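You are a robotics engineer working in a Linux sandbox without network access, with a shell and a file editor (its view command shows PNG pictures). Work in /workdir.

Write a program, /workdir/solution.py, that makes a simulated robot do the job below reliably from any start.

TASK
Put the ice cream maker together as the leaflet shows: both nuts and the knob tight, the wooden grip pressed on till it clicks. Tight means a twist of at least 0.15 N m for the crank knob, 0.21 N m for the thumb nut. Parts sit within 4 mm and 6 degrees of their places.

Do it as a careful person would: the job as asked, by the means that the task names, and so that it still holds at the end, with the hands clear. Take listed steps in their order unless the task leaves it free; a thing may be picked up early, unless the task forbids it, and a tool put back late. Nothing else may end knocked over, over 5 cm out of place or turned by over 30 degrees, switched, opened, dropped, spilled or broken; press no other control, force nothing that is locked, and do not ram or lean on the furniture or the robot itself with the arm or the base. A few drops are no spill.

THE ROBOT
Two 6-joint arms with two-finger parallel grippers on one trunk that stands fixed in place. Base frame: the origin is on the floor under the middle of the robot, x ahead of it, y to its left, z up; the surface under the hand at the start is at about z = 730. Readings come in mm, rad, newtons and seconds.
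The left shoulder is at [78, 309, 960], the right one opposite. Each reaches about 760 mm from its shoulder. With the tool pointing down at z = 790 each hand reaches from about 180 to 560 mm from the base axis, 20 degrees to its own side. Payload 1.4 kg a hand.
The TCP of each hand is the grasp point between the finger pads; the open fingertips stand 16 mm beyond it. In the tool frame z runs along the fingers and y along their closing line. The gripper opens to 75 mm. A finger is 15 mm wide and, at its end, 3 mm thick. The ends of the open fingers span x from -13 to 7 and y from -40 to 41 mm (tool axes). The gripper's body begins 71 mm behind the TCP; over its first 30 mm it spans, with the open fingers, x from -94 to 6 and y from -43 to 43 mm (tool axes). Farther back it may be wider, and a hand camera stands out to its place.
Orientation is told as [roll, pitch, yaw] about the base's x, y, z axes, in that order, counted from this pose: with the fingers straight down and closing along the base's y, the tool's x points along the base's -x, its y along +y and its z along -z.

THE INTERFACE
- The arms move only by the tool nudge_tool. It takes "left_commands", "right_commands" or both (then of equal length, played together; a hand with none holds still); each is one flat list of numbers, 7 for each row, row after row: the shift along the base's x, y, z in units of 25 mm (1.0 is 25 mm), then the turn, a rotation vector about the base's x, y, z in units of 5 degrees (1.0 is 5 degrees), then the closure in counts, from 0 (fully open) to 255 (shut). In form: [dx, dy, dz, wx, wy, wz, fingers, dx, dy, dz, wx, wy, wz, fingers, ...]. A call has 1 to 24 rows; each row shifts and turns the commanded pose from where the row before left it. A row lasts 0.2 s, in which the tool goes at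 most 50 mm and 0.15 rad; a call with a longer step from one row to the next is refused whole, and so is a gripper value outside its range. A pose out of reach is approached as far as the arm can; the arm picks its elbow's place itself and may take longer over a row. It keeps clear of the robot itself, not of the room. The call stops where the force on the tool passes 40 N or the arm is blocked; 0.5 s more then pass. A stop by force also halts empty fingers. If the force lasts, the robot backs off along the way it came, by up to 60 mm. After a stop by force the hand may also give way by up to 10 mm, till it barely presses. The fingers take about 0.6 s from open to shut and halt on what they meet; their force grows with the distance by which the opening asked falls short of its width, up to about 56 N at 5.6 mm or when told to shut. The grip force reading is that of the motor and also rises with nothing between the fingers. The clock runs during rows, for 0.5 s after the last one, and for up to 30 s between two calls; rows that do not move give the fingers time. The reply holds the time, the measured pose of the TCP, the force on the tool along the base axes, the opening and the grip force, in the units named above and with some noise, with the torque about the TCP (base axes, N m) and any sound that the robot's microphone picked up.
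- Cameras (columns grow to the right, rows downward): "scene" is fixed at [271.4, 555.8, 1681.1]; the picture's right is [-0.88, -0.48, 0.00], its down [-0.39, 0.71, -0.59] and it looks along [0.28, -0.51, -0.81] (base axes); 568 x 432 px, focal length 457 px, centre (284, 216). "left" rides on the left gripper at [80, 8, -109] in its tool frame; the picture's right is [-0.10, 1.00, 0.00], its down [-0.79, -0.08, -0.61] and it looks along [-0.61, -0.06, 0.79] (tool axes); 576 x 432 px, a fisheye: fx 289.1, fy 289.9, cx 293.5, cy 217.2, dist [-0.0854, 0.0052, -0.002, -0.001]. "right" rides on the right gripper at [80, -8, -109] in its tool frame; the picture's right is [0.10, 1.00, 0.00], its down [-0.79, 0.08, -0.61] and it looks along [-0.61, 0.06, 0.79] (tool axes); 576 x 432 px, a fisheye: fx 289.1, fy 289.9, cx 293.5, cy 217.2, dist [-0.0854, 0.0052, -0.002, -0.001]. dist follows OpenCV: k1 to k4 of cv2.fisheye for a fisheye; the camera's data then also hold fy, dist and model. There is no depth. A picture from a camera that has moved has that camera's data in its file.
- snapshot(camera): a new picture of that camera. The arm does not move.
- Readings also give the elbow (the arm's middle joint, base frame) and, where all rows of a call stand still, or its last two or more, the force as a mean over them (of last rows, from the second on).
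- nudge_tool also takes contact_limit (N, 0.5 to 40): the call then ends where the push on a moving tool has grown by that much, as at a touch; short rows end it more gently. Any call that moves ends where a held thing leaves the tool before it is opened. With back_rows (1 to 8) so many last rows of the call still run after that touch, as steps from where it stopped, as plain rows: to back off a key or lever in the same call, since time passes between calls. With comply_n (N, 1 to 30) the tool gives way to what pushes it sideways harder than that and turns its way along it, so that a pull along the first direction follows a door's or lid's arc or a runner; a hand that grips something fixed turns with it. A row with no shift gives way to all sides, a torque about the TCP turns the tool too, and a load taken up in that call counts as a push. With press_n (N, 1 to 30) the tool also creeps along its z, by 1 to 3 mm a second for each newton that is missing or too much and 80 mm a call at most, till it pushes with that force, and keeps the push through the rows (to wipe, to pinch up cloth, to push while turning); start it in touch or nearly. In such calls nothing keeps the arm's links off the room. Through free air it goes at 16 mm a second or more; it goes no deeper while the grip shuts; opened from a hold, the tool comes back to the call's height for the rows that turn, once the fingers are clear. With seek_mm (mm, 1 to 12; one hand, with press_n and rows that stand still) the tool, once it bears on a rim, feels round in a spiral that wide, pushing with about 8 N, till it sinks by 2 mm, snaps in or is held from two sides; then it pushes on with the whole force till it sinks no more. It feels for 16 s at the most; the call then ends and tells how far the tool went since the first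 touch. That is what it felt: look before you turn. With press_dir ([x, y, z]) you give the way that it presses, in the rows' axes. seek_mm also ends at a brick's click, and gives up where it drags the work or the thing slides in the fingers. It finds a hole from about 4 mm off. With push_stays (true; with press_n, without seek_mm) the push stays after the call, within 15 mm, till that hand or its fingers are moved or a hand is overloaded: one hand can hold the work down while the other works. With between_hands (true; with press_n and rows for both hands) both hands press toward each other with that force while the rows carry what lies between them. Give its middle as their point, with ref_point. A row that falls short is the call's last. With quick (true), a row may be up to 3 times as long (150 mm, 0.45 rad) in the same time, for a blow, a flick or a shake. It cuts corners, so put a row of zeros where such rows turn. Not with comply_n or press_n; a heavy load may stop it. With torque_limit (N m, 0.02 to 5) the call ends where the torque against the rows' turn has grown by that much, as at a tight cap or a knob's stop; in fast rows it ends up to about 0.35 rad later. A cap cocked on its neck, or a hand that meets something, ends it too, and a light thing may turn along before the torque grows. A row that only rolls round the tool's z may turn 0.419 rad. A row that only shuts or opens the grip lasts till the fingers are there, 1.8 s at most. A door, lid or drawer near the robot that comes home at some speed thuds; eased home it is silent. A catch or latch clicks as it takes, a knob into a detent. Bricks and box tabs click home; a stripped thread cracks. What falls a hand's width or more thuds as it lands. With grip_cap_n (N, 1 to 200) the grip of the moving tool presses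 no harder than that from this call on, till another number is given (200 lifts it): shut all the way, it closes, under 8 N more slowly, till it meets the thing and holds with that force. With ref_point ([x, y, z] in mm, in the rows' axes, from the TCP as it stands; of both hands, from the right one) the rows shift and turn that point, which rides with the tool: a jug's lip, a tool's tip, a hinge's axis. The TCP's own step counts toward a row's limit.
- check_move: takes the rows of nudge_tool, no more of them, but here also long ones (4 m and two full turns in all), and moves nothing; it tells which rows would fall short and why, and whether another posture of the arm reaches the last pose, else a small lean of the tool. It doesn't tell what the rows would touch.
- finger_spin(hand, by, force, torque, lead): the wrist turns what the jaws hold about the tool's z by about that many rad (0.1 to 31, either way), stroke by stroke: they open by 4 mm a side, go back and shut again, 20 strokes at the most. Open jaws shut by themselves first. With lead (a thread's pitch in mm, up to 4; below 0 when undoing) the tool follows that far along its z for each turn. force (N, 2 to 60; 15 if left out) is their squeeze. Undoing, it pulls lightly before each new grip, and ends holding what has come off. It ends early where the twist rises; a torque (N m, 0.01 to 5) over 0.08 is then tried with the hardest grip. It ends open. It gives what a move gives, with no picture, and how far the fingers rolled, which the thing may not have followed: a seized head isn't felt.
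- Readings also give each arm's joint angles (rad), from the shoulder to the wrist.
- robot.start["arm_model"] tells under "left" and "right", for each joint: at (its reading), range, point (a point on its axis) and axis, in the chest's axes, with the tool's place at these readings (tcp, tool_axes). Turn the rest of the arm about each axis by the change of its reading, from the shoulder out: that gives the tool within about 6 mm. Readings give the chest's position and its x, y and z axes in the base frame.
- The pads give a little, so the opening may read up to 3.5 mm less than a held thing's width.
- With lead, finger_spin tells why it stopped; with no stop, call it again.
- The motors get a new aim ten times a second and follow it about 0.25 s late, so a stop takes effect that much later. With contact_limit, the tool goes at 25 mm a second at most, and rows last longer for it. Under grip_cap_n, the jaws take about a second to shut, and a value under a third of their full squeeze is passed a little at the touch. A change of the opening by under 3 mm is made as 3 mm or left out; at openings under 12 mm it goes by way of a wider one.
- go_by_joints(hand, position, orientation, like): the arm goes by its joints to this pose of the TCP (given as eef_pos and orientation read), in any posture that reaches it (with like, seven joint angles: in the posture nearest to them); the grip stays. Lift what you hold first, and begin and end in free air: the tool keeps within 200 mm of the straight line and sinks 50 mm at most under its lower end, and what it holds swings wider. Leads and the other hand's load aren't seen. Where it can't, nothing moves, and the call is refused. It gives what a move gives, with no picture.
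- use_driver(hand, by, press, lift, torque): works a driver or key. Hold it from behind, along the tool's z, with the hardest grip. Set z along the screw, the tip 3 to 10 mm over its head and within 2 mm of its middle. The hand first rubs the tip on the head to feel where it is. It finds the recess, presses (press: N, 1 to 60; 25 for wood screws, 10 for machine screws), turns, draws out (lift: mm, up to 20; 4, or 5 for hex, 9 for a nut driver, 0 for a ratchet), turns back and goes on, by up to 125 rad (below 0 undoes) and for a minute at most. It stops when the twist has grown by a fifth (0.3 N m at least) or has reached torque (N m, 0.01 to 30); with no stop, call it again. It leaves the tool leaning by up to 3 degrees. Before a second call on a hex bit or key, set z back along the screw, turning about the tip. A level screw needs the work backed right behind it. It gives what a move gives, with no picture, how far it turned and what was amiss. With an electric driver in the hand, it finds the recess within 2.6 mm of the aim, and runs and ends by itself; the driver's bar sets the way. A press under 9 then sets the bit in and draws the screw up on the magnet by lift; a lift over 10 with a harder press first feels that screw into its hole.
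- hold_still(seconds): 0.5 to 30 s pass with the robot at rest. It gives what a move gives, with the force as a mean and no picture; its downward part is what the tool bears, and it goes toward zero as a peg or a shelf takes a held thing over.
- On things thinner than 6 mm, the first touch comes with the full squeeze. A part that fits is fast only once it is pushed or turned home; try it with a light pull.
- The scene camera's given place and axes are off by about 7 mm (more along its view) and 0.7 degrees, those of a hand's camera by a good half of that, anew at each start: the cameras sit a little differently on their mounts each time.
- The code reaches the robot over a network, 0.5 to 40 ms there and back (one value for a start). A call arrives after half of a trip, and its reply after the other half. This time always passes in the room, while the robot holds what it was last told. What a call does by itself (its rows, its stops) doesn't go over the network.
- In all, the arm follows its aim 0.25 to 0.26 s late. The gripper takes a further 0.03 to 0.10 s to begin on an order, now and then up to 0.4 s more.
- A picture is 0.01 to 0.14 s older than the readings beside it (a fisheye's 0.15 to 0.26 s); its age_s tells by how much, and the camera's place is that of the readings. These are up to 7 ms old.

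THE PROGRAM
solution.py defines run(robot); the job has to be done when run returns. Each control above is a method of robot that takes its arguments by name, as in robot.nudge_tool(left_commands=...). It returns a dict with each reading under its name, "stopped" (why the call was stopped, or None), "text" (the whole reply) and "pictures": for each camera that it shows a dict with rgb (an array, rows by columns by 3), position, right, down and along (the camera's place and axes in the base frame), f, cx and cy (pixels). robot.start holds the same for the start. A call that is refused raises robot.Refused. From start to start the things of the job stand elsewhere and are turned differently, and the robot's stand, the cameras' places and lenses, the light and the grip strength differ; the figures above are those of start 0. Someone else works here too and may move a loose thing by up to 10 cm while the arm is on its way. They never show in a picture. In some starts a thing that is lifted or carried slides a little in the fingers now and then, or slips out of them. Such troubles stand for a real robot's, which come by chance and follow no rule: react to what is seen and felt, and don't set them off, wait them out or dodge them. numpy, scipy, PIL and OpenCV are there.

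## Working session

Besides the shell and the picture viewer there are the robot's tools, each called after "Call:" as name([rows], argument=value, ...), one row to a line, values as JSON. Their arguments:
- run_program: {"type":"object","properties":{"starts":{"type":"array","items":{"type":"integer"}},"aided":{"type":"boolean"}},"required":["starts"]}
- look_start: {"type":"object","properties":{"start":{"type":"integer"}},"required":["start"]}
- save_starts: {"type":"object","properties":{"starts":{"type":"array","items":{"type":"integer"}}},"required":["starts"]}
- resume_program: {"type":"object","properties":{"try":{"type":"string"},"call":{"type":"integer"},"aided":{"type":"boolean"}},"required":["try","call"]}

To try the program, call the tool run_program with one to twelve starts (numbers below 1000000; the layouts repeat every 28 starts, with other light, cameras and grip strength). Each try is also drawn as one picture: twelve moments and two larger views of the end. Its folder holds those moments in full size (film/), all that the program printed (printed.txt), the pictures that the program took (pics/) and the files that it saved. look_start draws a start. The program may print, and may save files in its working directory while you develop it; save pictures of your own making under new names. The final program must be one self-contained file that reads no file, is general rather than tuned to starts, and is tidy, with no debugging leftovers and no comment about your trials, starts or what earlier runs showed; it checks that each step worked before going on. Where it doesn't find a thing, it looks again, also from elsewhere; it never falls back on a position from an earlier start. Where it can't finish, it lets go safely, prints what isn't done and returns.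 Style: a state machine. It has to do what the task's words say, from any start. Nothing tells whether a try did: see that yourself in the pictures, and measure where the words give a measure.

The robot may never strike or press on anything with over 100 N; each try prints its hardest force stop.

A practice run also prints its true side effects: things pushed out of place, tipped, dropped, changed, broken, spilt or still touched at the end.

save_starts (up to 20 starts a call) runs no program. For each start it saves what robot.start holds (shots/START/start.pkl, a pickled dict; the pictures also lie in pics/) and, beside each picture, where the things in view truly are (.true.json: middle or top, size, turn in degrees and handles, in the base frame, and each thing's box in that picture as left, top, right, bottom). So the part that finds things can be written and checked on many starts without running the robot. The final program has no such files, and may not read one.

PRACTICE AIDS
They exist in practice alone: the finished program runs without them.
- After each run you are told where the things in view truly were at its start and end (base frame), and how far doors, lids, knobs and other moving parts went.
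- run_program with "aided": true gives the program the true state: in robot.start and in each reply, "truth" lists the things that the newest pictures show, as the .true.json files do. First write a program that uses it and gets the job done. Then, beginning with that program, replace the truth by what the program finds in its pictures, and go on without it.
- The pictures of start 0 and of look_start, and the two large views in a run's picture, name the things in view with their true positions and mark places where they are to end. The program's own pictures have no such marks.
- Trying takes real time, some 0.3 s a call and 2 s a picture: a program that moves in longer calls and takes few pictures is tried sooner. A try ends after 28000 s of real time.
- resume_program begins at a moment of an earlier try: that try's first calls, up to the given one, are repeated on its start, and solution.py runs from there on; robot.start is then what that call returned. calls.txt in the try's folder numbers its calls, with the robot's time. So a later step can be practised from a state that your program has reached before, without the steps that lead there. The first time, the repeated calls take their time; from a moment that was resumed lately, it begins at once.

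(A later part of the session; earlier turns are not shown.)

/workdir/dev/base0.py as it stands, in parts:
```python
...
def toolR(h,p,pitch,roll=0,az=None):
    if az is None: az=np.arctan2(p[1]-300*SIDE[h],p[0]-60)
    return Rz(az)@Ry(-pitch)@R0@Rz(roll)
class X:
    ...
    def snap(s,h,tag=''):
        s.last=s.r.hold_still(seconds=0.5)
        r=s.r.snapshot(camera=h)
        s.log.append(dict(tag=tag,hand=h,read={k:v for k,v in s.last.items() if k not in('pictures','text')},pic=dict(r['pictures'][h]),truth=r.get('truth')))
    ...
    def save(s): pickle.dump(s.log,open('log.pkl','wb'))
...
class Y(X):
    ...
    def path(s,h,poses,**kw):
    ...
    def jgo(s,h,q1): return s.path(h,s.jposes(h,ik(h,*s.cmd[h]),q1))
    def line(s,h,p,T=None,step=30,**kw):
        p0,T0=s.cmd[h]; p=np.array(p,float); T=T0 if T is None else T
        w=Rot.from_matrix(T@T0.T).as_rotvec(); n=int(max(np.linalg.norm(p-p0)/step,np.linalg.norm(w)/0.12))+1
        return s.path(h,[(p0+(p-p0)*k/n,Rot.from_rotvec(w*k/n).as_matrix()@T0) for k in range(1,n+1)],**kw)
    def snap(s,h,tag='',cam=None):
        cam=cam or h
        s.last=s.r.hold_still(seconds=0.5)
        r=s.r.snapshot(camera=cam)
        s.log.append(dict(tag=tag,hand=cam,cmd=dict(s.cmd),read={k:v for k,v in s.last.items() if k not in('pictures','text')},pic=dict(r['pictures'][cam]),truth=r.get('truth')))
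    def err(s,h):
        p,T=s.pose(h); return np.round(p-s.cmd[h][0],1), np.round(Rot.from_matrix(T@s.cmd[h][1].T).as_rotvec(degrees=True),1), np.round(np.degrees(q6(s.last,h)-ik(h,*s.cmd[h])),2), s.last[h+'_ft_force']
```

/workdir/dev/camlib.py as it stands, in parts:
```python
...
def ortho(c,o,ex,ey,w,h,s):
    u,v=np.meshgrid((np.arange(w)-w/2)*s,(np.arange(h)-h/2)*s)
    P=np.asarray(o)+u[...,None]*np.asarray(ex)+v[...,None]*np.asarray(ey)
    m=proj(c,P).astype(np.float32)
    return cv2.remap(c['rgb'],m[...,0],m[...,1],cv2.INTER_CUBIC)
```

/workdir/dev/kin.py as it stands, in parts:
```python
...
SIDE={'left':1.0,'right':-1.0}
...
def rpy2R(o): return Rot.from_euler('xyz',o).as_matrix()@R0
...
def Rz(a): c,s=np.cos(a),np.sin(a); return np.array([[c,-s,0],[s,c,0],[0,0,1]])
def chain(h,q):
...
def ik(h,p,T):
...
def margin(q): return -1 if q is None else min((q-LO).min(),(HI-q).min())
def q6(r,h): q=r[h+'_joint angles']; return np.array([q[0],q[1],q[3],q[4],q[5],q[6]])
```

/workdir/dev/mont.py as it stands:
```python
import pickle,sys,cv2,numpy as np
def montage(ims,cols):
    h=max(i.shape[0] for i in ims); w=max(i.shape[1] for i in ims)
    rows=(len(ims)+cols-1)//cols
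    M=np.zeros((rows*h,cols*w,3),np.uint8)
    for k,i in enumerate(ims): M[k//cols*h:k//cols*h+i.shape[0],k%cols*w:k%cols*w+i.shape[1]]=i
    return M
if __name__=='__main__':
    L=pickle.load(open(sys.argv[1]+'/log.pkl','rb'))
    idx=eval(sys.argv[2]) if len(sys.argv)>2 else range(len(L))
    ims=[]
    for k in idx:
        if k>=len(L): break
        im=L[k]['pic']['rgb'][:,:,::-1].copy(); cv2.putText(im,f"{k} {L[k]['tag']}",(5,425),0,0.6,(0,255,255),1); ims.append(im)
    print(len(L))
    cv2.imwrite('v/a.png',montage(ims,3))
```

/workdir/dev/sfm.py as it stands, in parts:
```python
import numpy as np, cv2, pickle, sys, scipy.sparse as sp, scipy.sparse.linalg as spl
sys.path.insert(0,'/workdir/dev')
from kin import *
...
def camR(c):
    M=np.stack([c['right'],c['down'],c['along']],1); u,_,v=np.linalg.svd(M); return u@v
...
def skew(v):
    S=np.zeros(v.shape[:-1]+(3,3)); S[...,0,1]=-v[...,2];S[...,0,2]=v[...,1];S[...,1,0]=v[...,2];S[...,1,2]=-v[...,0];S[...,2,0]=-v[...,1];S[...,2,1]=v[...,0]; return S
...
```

View /workdir/v/a.png

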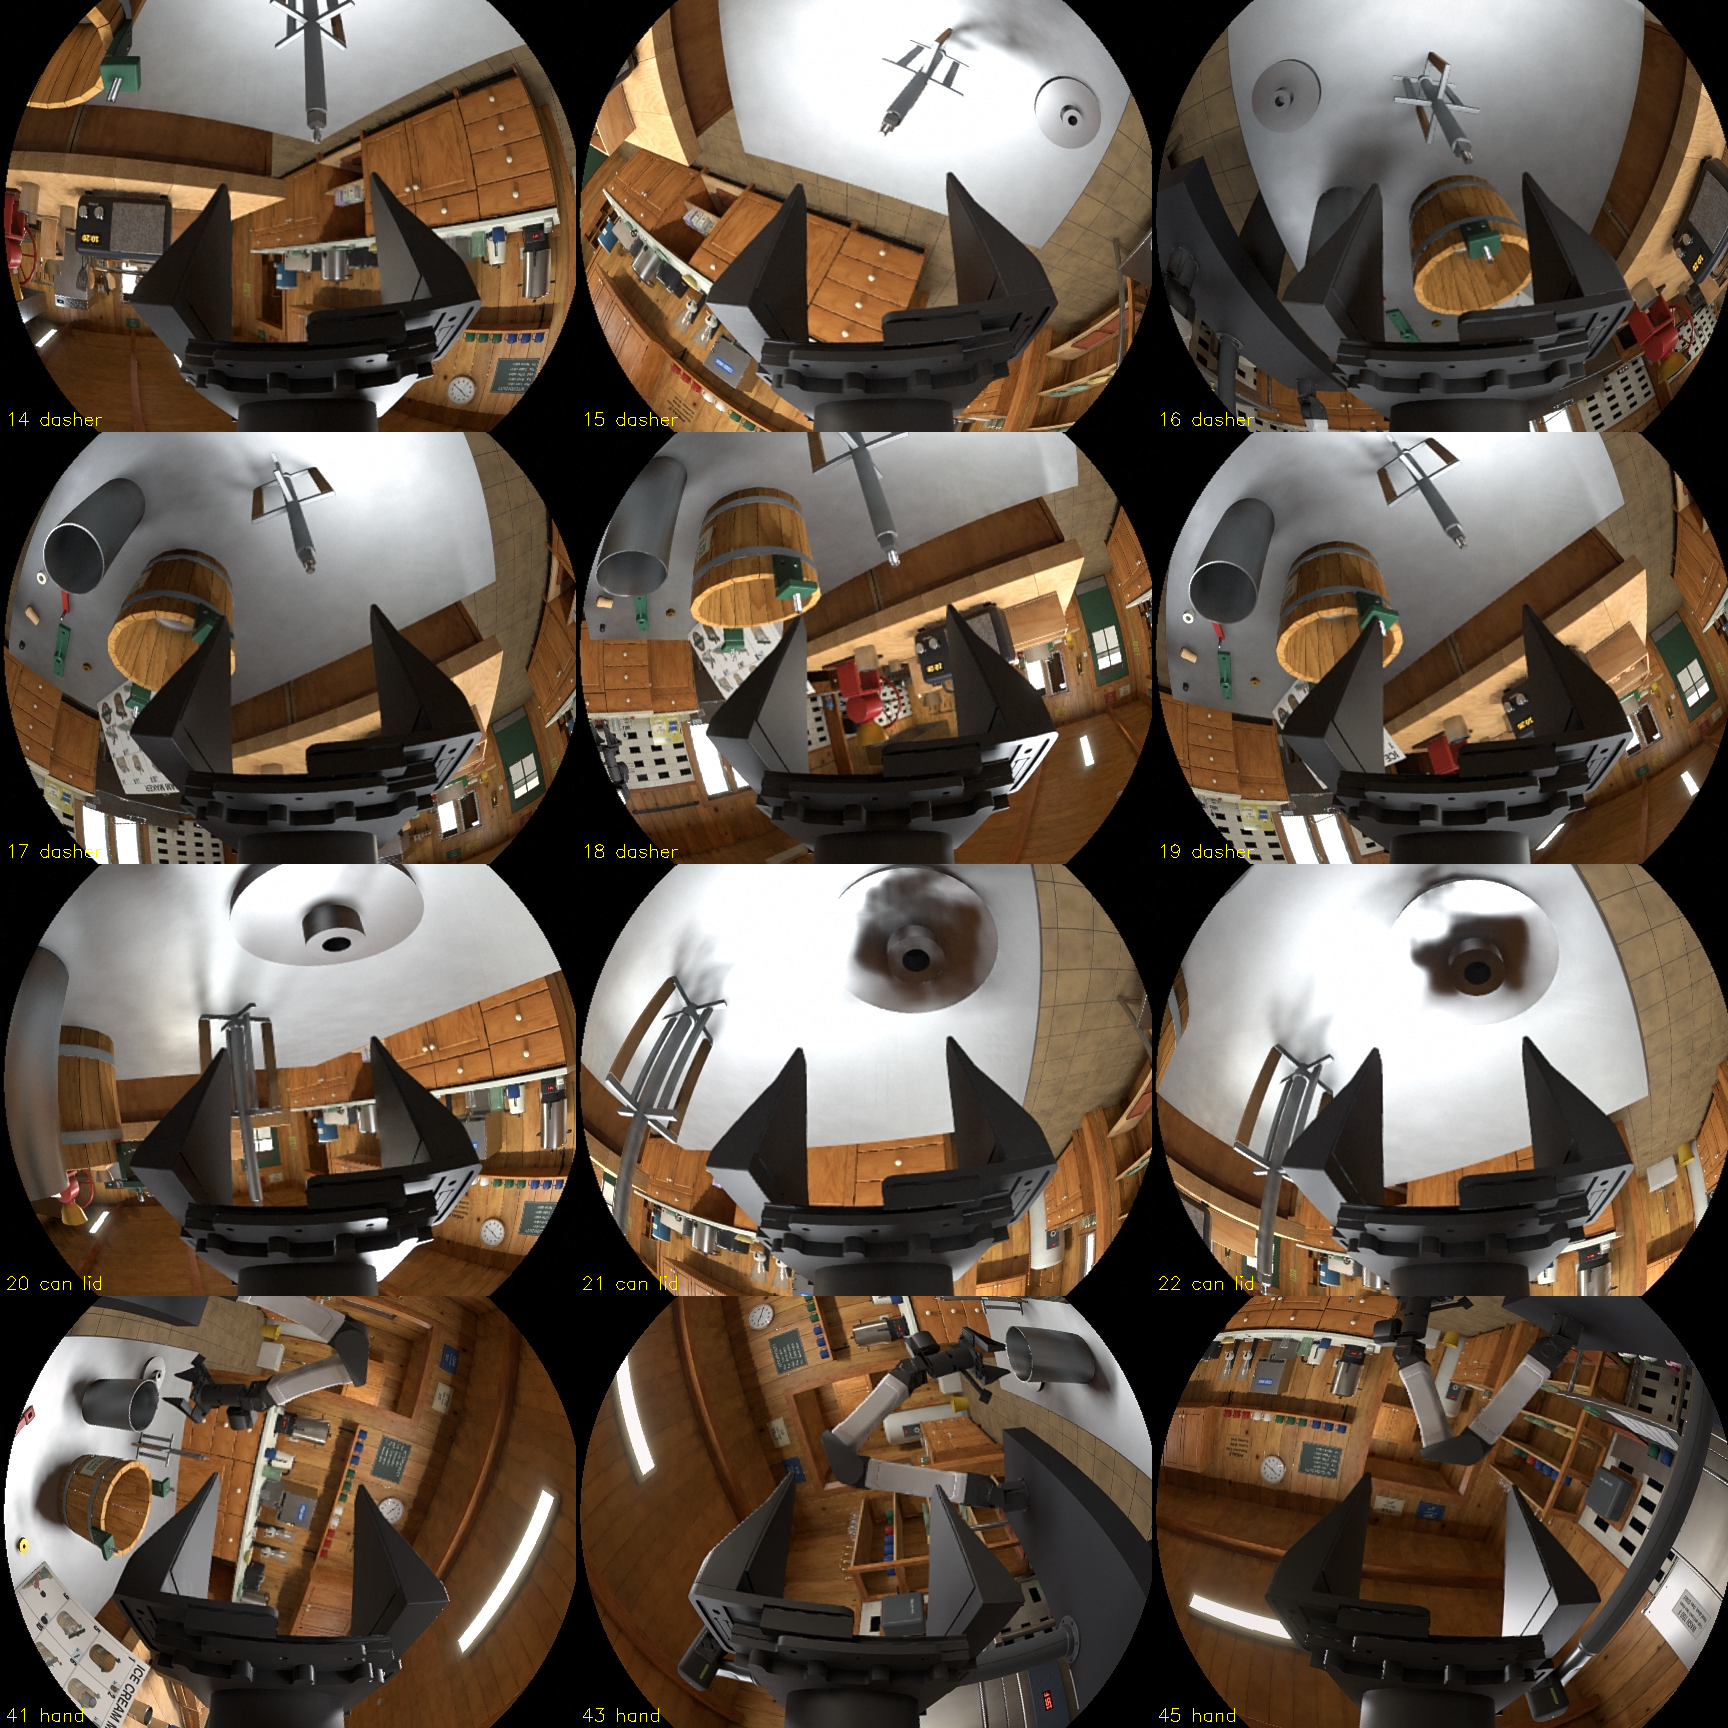

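```bash
cd /workdir; cat > dev/fit2.py <<'EOF'
import sys; sys.path.insert(0,'/workdir/dev')
from sfm import *
np.set_printoptions(precision=2,suppress=True,linewidth=200)
CAMP={'left':np.array([80.1,7.85,-109.3]),'right':np.array([80.1,-7.85,-109.3])}
def grav(h,q):
    tcp,T,P,A=chain(h,q)
    ms=[(1.2,(P[1]+P[2])/2,1),(1.0,(P[2]+P[3])/2,2),(0.4,(P[3]+P[4])/2,3),(0.35,P[4],4),(0.7,tcp+T@[-44,0,-100],5)]
    return np.array([sum(np.cross(c-P[j],[0,0,-9.81e-3*m])@A[j] for m,c,k in ms if k>=j) for j in range(6)])
def load(run,minin=50):
    L=pickle.load(open(run+'/log.pkl','rb')); L=[l for l in L if l['hand']!='scene']; S=pickle.load(open(run+'/sfm.pkl','rb'))
    out=[]
    for i,l in enumerate(L):
        h=l['hand']; p=np.array(l['read'][h+'_eef_pos']);T=rpy2R(l['read'][h+'_orientation'])
        q=(ik(h,p,T)+q6(l['read'],h))/2
        out.append(dict(i=i,h=h,q=q,err=q-ik(h,*l['cmd'][h]),g=grav(h,q),C=S['C'][i],R=S['R'][i],M=Rot.from_matrix(T.T@camR(l['pic'])),n=S['ninl'][i]))
    M={h:Rot.concatenate([o['M'] for o in out if o['h']==h]).mean() for h in SIDE}
    return [o for o in out if o['n']>minin],M
def fit(D,M,fe,sig,show=True):
    k=len(sig); n=7+2*(k+6); x=np.zeros(n); c0=np.array([400,0,900.])
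    pr=np.r_[np.ones(7)/30,np.tile(np.r_[[1/3]*3,[1/.3]*3,1/np.array(sig)],2)]
    for it in range(6):
        J=[];r=[];dq=[]
        Rg=Rot.from_rotvec(x[:3]/57.3).as_matrix()
        for o in D:
            h=o['h']; s0=7 if h=='left' else 7+k+6; y=x[s0:s0+k+6]; F=fe(o)
            p,T,P,A=chain(h,o['q']+F@y[6:]/57.3); c=p+T@(CAMP[h]+y[:3]); Rc=T@Rot.from_rotvec(y[3:6]/57.3).as_matrix()@M[h].as_matrix()
            v=Rg@(o['C']-c0)*(1+x[6]/100); e=np.r_[v+c0+x[3:6]-c,Rot.from_matrix(Rg@o['R']@Rc.T).as_rotvec()*57.3]
            j=np.zeros((6,n)); j[:3,:3]=-skew(v)/57.3; j[3:,:3]=np.eye(3); j[:3,3:6]=np.eye(3); j[:3,6]=v/100
            Jq=np.vstack([np.cross(A,c-P).T/57.3,A.T]); j[:3,s0:s0+3]=-T; j[3:,s0+3:s0+6]=-T; j[:,s0+6:s0+6+k]=-Jq@F
            o['e']=e; o['dq']=np.linalg.solve(Jq,e); o['tot']=o['dq']+F@y[6:]
            w=1/np.array([.6,.6,.6,.12,.12,.12]); w=w/np.sqrt(1+((e*w)**2).mean()/4*(it>1)); J.append(j*w[:,None]); r.append(e*w)
        J=np.vstack(J); r=np.hstack(r); H=J.T@J+np.diag(pr**2); x-=np.linalg.solve(H,J.T@r+pr**2*x)
    E=np.array([o['e'] for o in D])
    if show:
        print('n',len(D),'med',1.48*np.median(abs(E),0),'dq',1.48*np.median(abs(np.array([o['dq'] for o in D])),0)); print('  L',x[7:13],x[13:7+k+6]); print('  R',x[7+k+6:7+k+12],x[7+k+12:])
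    return x
RUNS=['runs/006_start4']+[f'runs/007_start{s}' for s in (1,5,10,25)]
if __name__=='__main__':
    import matplotlib
EOF
cat > dev/t.py <<'EOF'
import sys; sys.path.insert(0,'/workdir/dev')
from fit2 import *
ALL=[]
for run in RUNS:
    D,M=load(run); print(run)
    fit(D,M,lambda o:np.hstack([np.eye(6),np.diag(o['g'])[:,1:5],np.diag(np.tanh(o['err']/0.003))]),[2]*6+[.3,.3,1,1]+[.2]*6)
    ALL.append(D)
W=np.full((6*200,3*560,3),255,np.uint8); cols=[(0,0,255),(0,160,0),(255,0,0),(0,160,200),(160,0,160)]
for j in range(6):
  for c,key in enumerate(['q','g','err']):
    xs=np.array([o[key][j] for D in ALL for o in D]); lo,hi=xs.min(),xs.max()+1e-9
    cv2.rectangle(W,(c*560,j*200),(c*560+559,j*200+199),(0,0,0)); cv2.putText(W,f'J{j+1} {key} {lo:.3f}..{hi:.3f}',(c*560+5,j*200+14),0,0.45,(0,0,0))
    for D,col in zip(ALL,cols):
      for h in SIDE:
        m=np.mean([o['tot'][j] for o in D if o['h']==h])
        for o in D:
          if o['h']==h: cv2.circle(W,(int(c*560+10+540*(o[key][j]-lo)/(hi-lo)),int(j*200+100-np.clip(o['tot'][j]-m,-.8,.8)*120)),3,col,-1 if h=='left' else 1)
cv2.imwrite('v/a.png',W)
EOF
python3 dev/t.py
```

```text
runs/006_start4
n 63 med [0.3  0.47 0.47 0.18 0.08 0.07] dq [0.13 0.09 0.1  0.11 0.2  0.08]
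  L [ 1.37  1.73 -5.67  0.01  0.06 -0.05] [ 0.53  0.45 -0.56  1.37  1.63  0.55  0.05  0.16  0.19  1.19  0.12  0.04 -0.    0.03  0.03  0.04]
  R [-6.04  1.75  3.64 -0.55 -0.45 -0.03] [ 0.11  0.37  0.39  0.97  0.16  0.1   0.05  0.02  0.49  0.75  0.15  0.03 -0.    0.    0.11  0.07]
runs/007_start1
n 38 med [0.64 0.64 0.47 0.07 0.08 0.11] dq [0.11 0.15 0.24 0.26 0.08 0.11]
  L [ 5.26 -1.75  0.39  0.09 -0.12 -0.02] [ 1.32  0.55  0.09 -2.56 -0.1   2.71  0.04  0.1   0.23  0.57  0.16  0.03  0.02  0.03  0.07  0.05]
  R [ 0.25  2.91  0.21 -0.04 -0.39 -0.19] [-0.64  1.1  -0.4   1.29  2.61 -5.52  0.05  0.02  0.64  0.79  0.06  0.   -0.09 -0.05  0.11  0.02]
runs/007_start5
n 30 med [0.63 0.76 0.7  0.13 0.13 0.06] dq [0.15 0.14 0.27 0.22 0.17 0.14]
  L [-3.92 -0.45  8.06  0.06 -0.35  0.02] [-2.24  1.5   0.92  4.05  3.26 -0.87 -0.01 -0.04  0.34  2.34  0.24  0.03 -0.02 -0.09 -0.02  0.06]
  R [-2.42 -2.86 -4.16 -0.24 -0.16  0.08] [ 3.23  0.91  0.78 -3.7  -0.21  0.52  0.04 -0.19  0.76  0.98  0.12  0.04  0.05 -0.05  0.11  0.04]
runs/007_start10
n 30 med [0.73 0.83 0.75 0.08 0.07 0.14] dq [0.13 0.27 0.26 0.37 0.09 0.18]
  L [-2.53 -0.46 -1.45  0.53 -0.25 -0.02] [ 0.96 -0.62 -0.16  0.16 -1.36  1.34  0.1   0.09  0.52  0.28  0.15  0.02  0.03  0.08  0.12  0.03]
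  R [ 2.72  3.56 -6.47  0.04 -0.2  -0.05] [-1.86 -0.01  0.59  2.45 -1.46  1.33  0.05  0.08  0.39  0.56  0.09 -0.01  0.04  0.09  0.06  0.04]
runs/007_start25
n 38 med [0.57 0.74 0.64 0.06 0.1  0.16] dq [0.14 0.23 0.29 0.34 0.11 0.14]
  L [-1.77  0.7   2.27 -0.29  0.1   0.16] [ 1.11  0.5   0.12 -3.83 -3.74 -7.77  0.03 -0.08  0.49  0.92  0.17  0.04  0.03  0.08  0.1   0.07]
  R [ 1.78  4.43 -3.81 -0.31  0.06 -0.11] [-1.59  0.21 -0.22  0.88  2.08 -0.67  0.07  0.02  0.39  1.11  0.07 -0.01  0.06  0.06  0.09  0.1 ]
```

View /workdir/v/a.png

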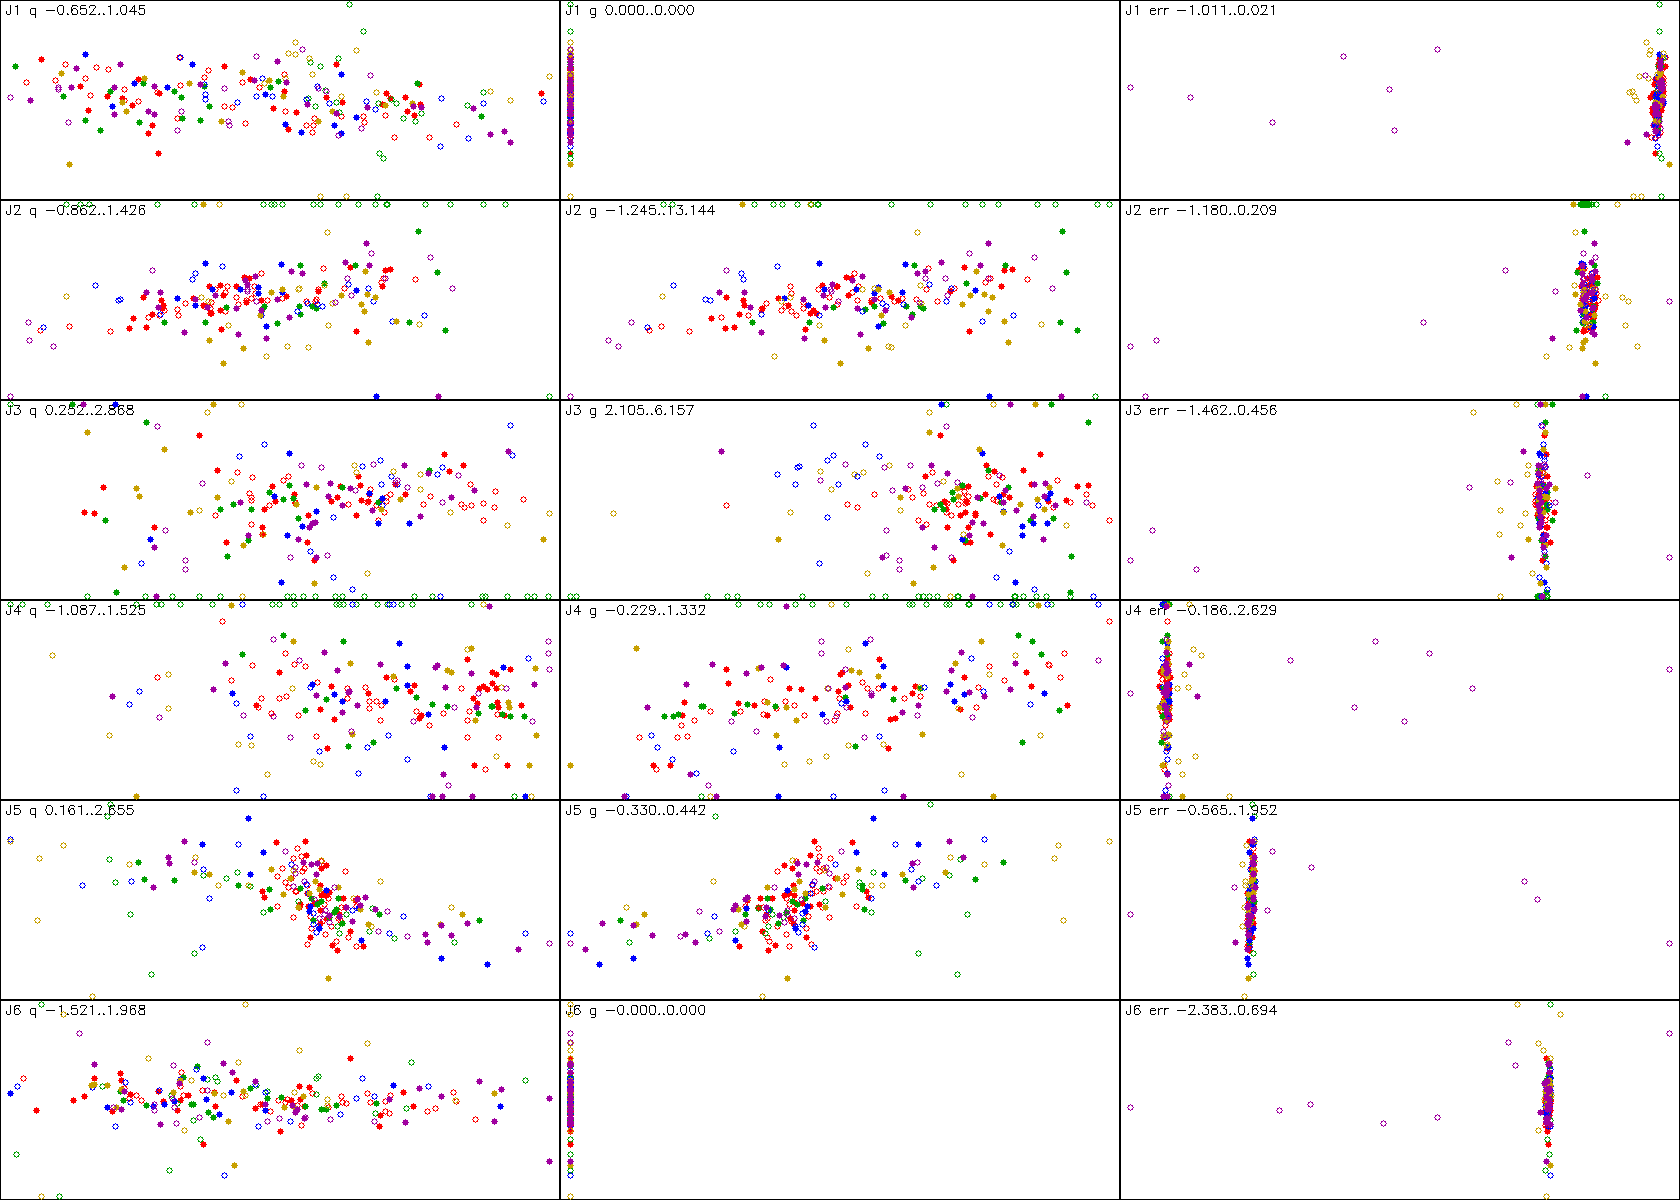

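```bash
cd /workdir; cat > dev/e4.py <<'EOF'
def run(robot):
    np.set_printoptions(precision=2,suppress=True,linewidth=200)
    x=Y(robot); things=list(robot.start['truth'])
    def grip(h,g):
        x.g[h]=g; x.line(h,x.cmd[h][0]); 
    def J(h,p,T):
        q=ik(h,np.array(p,float),T)
        if margin(q)<0.02: print('noik',h,p,q); return False
        return x.jgo(h,q)
    J('left',[300,450,1010],toolR('left',[300,450],0.3))
    p=[400,-200,850]; J('right',p,toolR('right',p,-0.15))
    for g in [0,80,160,210,255,0]:
        grip('right',g); x.snap('right',f'w{g}'); print(g,x.last['right_gripper_width'],x.last['right_gripper_force'])
    p=[300,-300,1000]; J('right',p,toolR('right',p,0.3))
    p=np.array([350,50,1000.])
    for roll in [0,1.2,-1.2]:
        J('left',p,toolR('left',p,0.1,roll))
        if roll==0:
            tgt=p+[0,0,70]; T=toolR('right',tgt,1.2,0,1.2); d=T@np.array([-np.sin(0.3),0,np.cos(0.3)])
            J('right',tgt-d*270-T@CAMP['right'],T)
        x.snap('right','hand')
    p=[300,-300,1000]; J('right',p,toolR('right',p,0.3))
    t=[t for t in things if t['name']=='wooden tub'][0]; c=np.array(t['centre']); print(t)
    u=np.array([60,300,0])-c; u[2]=0; u/=np.linalg.norm(u); a=np.radians(t['yaw']); 
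    u=np.array([-np.sin(a),np.cos(a),0]); u*=np.sign(u@(np.array([60,300,0])-c))
    g=c+u*86; g[2]=875
    az=np.arctan2(g[1]-300,g[0]-60); T=toolR('left',g,0,0,az)
    r=np.arctan2(u@T[:,0],u@T[:,1]); r=(r+np.pi/2)%np.pi-np.pi/2
    T=T@Rz(-r); print(T,u)
    J('left',[g[0],g[1],935],T); x.snap('left','above')
    x.line('left',g); x.snap('left','at'); grip('left',255); x.snap('left','grip'); print(x.last['text'])
    for k in range(5):
        x.line('left',x.cmd['left'][0]+[0,0,10]); x.snap('left','lift'); print(x.err('left'),x.last['left_torque'],[t for t in x.log[-1]['truth'] if 'tub' in t['name']])
    x.line('left',g)
    for k in range(5):
        x.line('left',x.cmd['left'][0]+[-22,0,0],step=8); x.snap('left','drag'); print(x.err('left'),x.last['left_torque'],[t for t in x.log[-1]['truth'] if 'tub' in t['name']])
    grip('left',0); x.line('left',x.cmd['left'][0]+[0,0,70]); x.snap('left','end')
    x.save()
EOF
cat dev/kin.py dev/base0.py dev/e4.py > solution.py; python3 -c "
import json
for s in range(28):
    t=[t for t in json.load(open(f'shots/{s}/pics/000_scene.true.json'))['things'] if 'tub' in t['name']]
print(t)"
```

```text
[{'name': 'wooden tub', 'centre': [573.0, 52.0, 830.0], 'size': [248.0, 187.0, 201.0], 'yaw': 8.0, 'tilt': 0, 'foot_top_z': [730.0, 931.0], 'box': [217, 148, 319, 252]}]
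```

Call:
run_program(starts=[2], aided=true)

```text
start 2: the program ran to its end; ended at 70 s after 76 calls; force stops 0; side effects: none; picture: runs/008_start2/film.png
truly, at the start (base frame, mm): wooden tub middle [537.0, 237.0, 830.0], turned 100.0 degrees; cream can middle [319.0, 215.0, 802.0], turned -81.0 degrees; dasher middle [551.0, 471.0, 842.0], turned 153.0 degrees; can lid middle [316.0, 394.0, 744.0], turned -65.0 degrees; top frame middle [535.0, -184.0, 744.0], turned -96.0 degrees; white bushing middle [557.0, 38.0, 734.0], turned -13.0 degrees; crank middle [617.0, -175.0, 748.0], turned 62.0 degrees; thumb nut middle [306.0, 48.0, 737.0], turned -93.0 degrees; thumb nut middle [321.0, -227.0, 737.0], turned -152.0 degrees; crank knob middle [362.0, 8.0, 739.0], turned -100.0 degrees; wooden grip middle [439.0, -49.0, 742.0], turned 104.0 degrees
truly, at the end (base frame, mm): wooden tub middle [465.0, 232.0, 831.0], turned 98.0 degrees; cream can middle [286.0, 215.0, 802.0], turned -74.0 degrees; dasher middle [551.0, 471.0, 842.0], turned 153.0 degrees; can lid middle [316.0, 394.0, 744.0], turned -65.0 degrees; top frame middle [535.0, -184.0, 744.0], turned -96.0 degrees; white bushing middle [557.0, 38.0, 734.0], turned -13.0 degrees; crank middle [617.0, -175.0, 748.0], turned 62.0 degrees; thumb nut middle [306.0, 48.0, 737.0], turned -93.0 degrees; thumb nut middle [321.0, -227.0, 737.0], turned -152.0 degrees; crank knob middle [362.0, 8.0, 739.0], turned -100.0 degrees; wooden grip middle [439.0, -49.0, 742.0], turned 104.0 degrees
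0.01,  0.85]), [-2.4, 0.8, -5.4]) [0.01, -0.28, 0.07] [{'name': 'wooden tub', 'centre': [540.0, 238.0, 833.0], 'size': [248.0, 187.0, 201.0], 'yaw': 100.0, 'tilt': 2, 'foot_top_z': [730.0, 936.0]}]
(array([  3.9,  -1.3, -12.1]), array([-0.2, -0.7,  0.8]), array([-0.08,  0.71,  1.49, -3.15,  0.13,  0.85]), [-1.7, 0.3, -5.9]) [0.02, -0.21, 0.13] [{'name': 'wooden tub', 'centre': [541.0, 238.0, 836.0], 'size': [248.0, 187.0, 201.0], 'yaw': 99.0, 'tilt': 4, 'foot_top_z': [729.0, 942.0]}]
(array([  4.7,  -0.7, -15.5]), array([-0.2, -0.6,  0.7]), array([-0.19,  0.98,  1.96, -3.66,  0.01,  0.62]), [-1.7, 1.4, -7.3]) [0.1, -0.1, 0.09] [{'name': 'wooden tub', 'centre': [540.0, 237.0, 838.0], 'size': [248.0, 187.0, 201.0], 'yaw': 98.0, 'tilt': 6, 'foot_top_z': [729.0, 948.0]}]
(array([  0.3,  -0.8, -18.9]), array([-0.3,  0.9,  0.3]), array([-0.19,  1.4 ,  2.04, -2.74, -0.5 ,  0.22]), [-2.4, 0.8, -9.5]) [0.08, 0.08, 0.01] [{'name': 'wooden tub', 'centre': [533.0, 235.0, 842.0], 'size': [248.0, 187.0, 201.0], 'yaw': 98.0, 'tilt': 8, 'foot_top_z': [729.0, 955.0]}]
(array([10.6, -4.6,  6.7]), array([-0.6, -2.3,  0.2]), array([ 0.2 , -0.06, -1.58, -0.75,  0.13,  0.33]), [2.2, -1.6, 2.4]) [0.03, -0.32, 0.01] [{'name': 'wooden tub', 'centre': [528.0, 233.0, 831.0], 'size': [248.0, 187.0, 201.0], 'yaw': 99.0, 'tilt': 0, 'foot_top_z': [730.0, 931.0]}]
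(array([28.9, -6.2,  7.6]), array([-1.6, -6.1, -0.5]), array([-0.31,  0.05, -1.99, -4.22,  0.41, -0.69]), [2.2, 0.0, 1.2]) [-0.15, -0.6, -0.18] [{'name': 'wooden tub', 'centre': [527.0, 233.0, 831.0], 'size': [248.0, 187.0, 201.0], 'yaw': 98.0, 'tilt': 0, 'foot_top_z': [730.0, 931.0]}]
(array([33.1, -6.9,  7.5]), array([-1.5, -6.6, -1.2]), array([-0.36,  0.18, -2.28, -4.8 ,  0.7 , -1.55]), [6.9, -0.1, 2.5]) [-0.13, 0.24, 0.02] [{'name': 'wooden tub', 'centre': [509.0, 232.0, 831.0], 'size': [248.0, 187.0, 201.0], 'yaw': 98.0, 'tilt': 0, 'foot_top_z': [730.0, 931.0]}]
(array([33.4, -7.1,  7.5]), array([-1.5, -6.5, -1. ]), array([-0.44,  0.44, -2.43, -4.63,  0.81, -1.52]), [6.0, -0.4, 2.3]) [-0.25, 0.05, 0.05] [{'name': 'wooden tub', 'centre': [488.0, 232.0, 831.0], 'size': [248.0, 187.0, 201.0], 'yaw': 98.0, 'tilt': 0, 'foot_top_z': [730.0, 931.0]}]
(array([32.8, -6.8,  7.4]), array([-1.7, -6.5, -1.4]), array([-0.52,  0.14, -2.15, -4.73,  0.93, -1.88]), [6.3, 0.5, 2.2]) [-0.1, 0.28, 0.0] [{'name': 'wooden tub', 'centre': [466.0, 232.0, 831.0], 'size': [248.0, 187.0, 201.0], 'yaw': 98.0, 'tilt': 0, 'foot_top_z': [730.0, 931.0]}]
```

```bash
cd /workdir; head -8 runs/008_start2/printed.txt | cut -c1-200; python3 dev/mont.py runs/008_start2 '[0,1,2,3,4,6,7,8,11]'
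```

```text
0 75.1 0.0
80 51.0 0.0
160 27.9 0.0
210 12.9 0.0
255 0.0 39.2
0 75.1 0.1
{'name': 'wooden tub', 'centre': [537.0, 237.0, 830.0], 'size': [248.0, 187.0, 201.0], 'yaw': 100.0, 'tilt': 0, 'foot_top_z': [730.0, 931.0]}
[[-0.17  0.98  0.  ]
23
```

View /workdir/v/a.png

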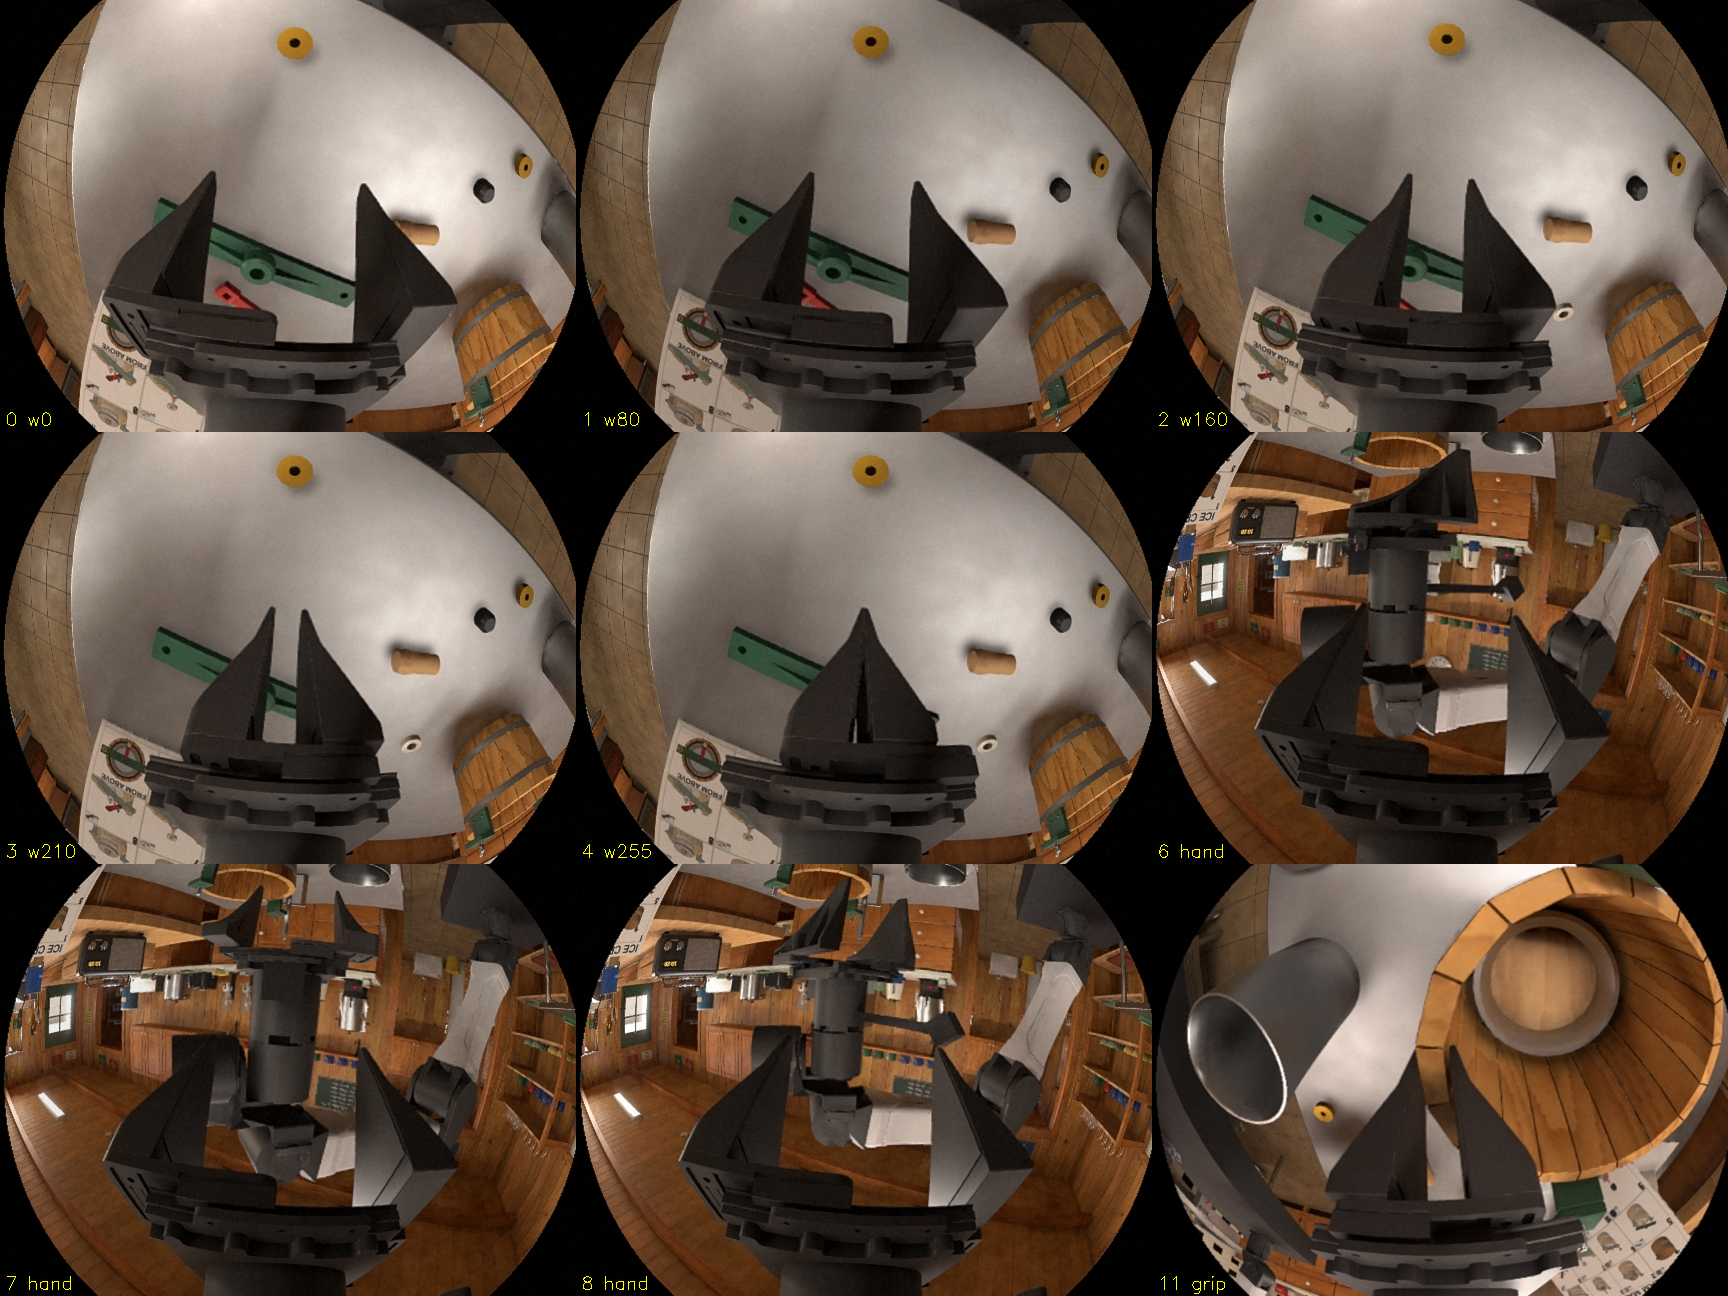

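```bash
cd /workdir; cat > dev/t.py <<'EOF'
import sys; sys.path.insert(0,'/workdir/dev')
from sfm import *; from camlib import *
L=pickle.load(open('runs/008_start2/log.pkl','rb'))
ims=[]
for k,(ax,yo) in [(6,(0,-30)),(7,(1,0))]:
    l=L[k]; p=np.array(l['read']['left_eef_pos']); T=rpy2R(l['read']['left_orientation'])
    im=ortho(l['pic'],p+T@[-20*(ax==0)-44*(ax==1),yo,-100],T[:,ax],T[:,2],800,900,1/3)
    im=(255*(im/255.)**0.55).astype(np.uint8)[:,:,::-1].copy()
    for g in range(0,900,60): im[g,::4]=(0,255,255); cv2.putText(im,str(g//3-250),(2,g-2),0,0.4,(0,255,255))
    for g in range(40,800,60): im[::4,g]=(0,255,255); cv2.putText(im,str((g-400)//3-20*(ax==0)),(g+2,890),0,0.4,(0,255,255))
    ims.append(im)
cv2.imwrite('v/a.png',np.hstack(ims))
ims=[]
for k in (0,3):
    im=L[k]['pic']['rgb'][160:400,90:480]; im=cv2.resize((255*(im/255.)**0.55).astype(np.uint8)[:,:,::-1],None,fx=3,fy=3,interpolation=cv2.INTER_CUBIC)
    for g in range(0,720,60): im[g,::6]=(0,255,255); cv2.putText(im,str(g//3+160),(2,g-2),0,0.4,(0,255,255))
    for g in range(30,1170,60): im[::6,g]=(0,255,255); cv2.putText(im,str(g//3+90),(g+2,12),0,0.4,(0,255,255))
    ims.append(im)
cv2.imwrite('v/b.png',np.vstack(ims))
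EOF
python3 dev/t.py
```

```text
(no output)
```

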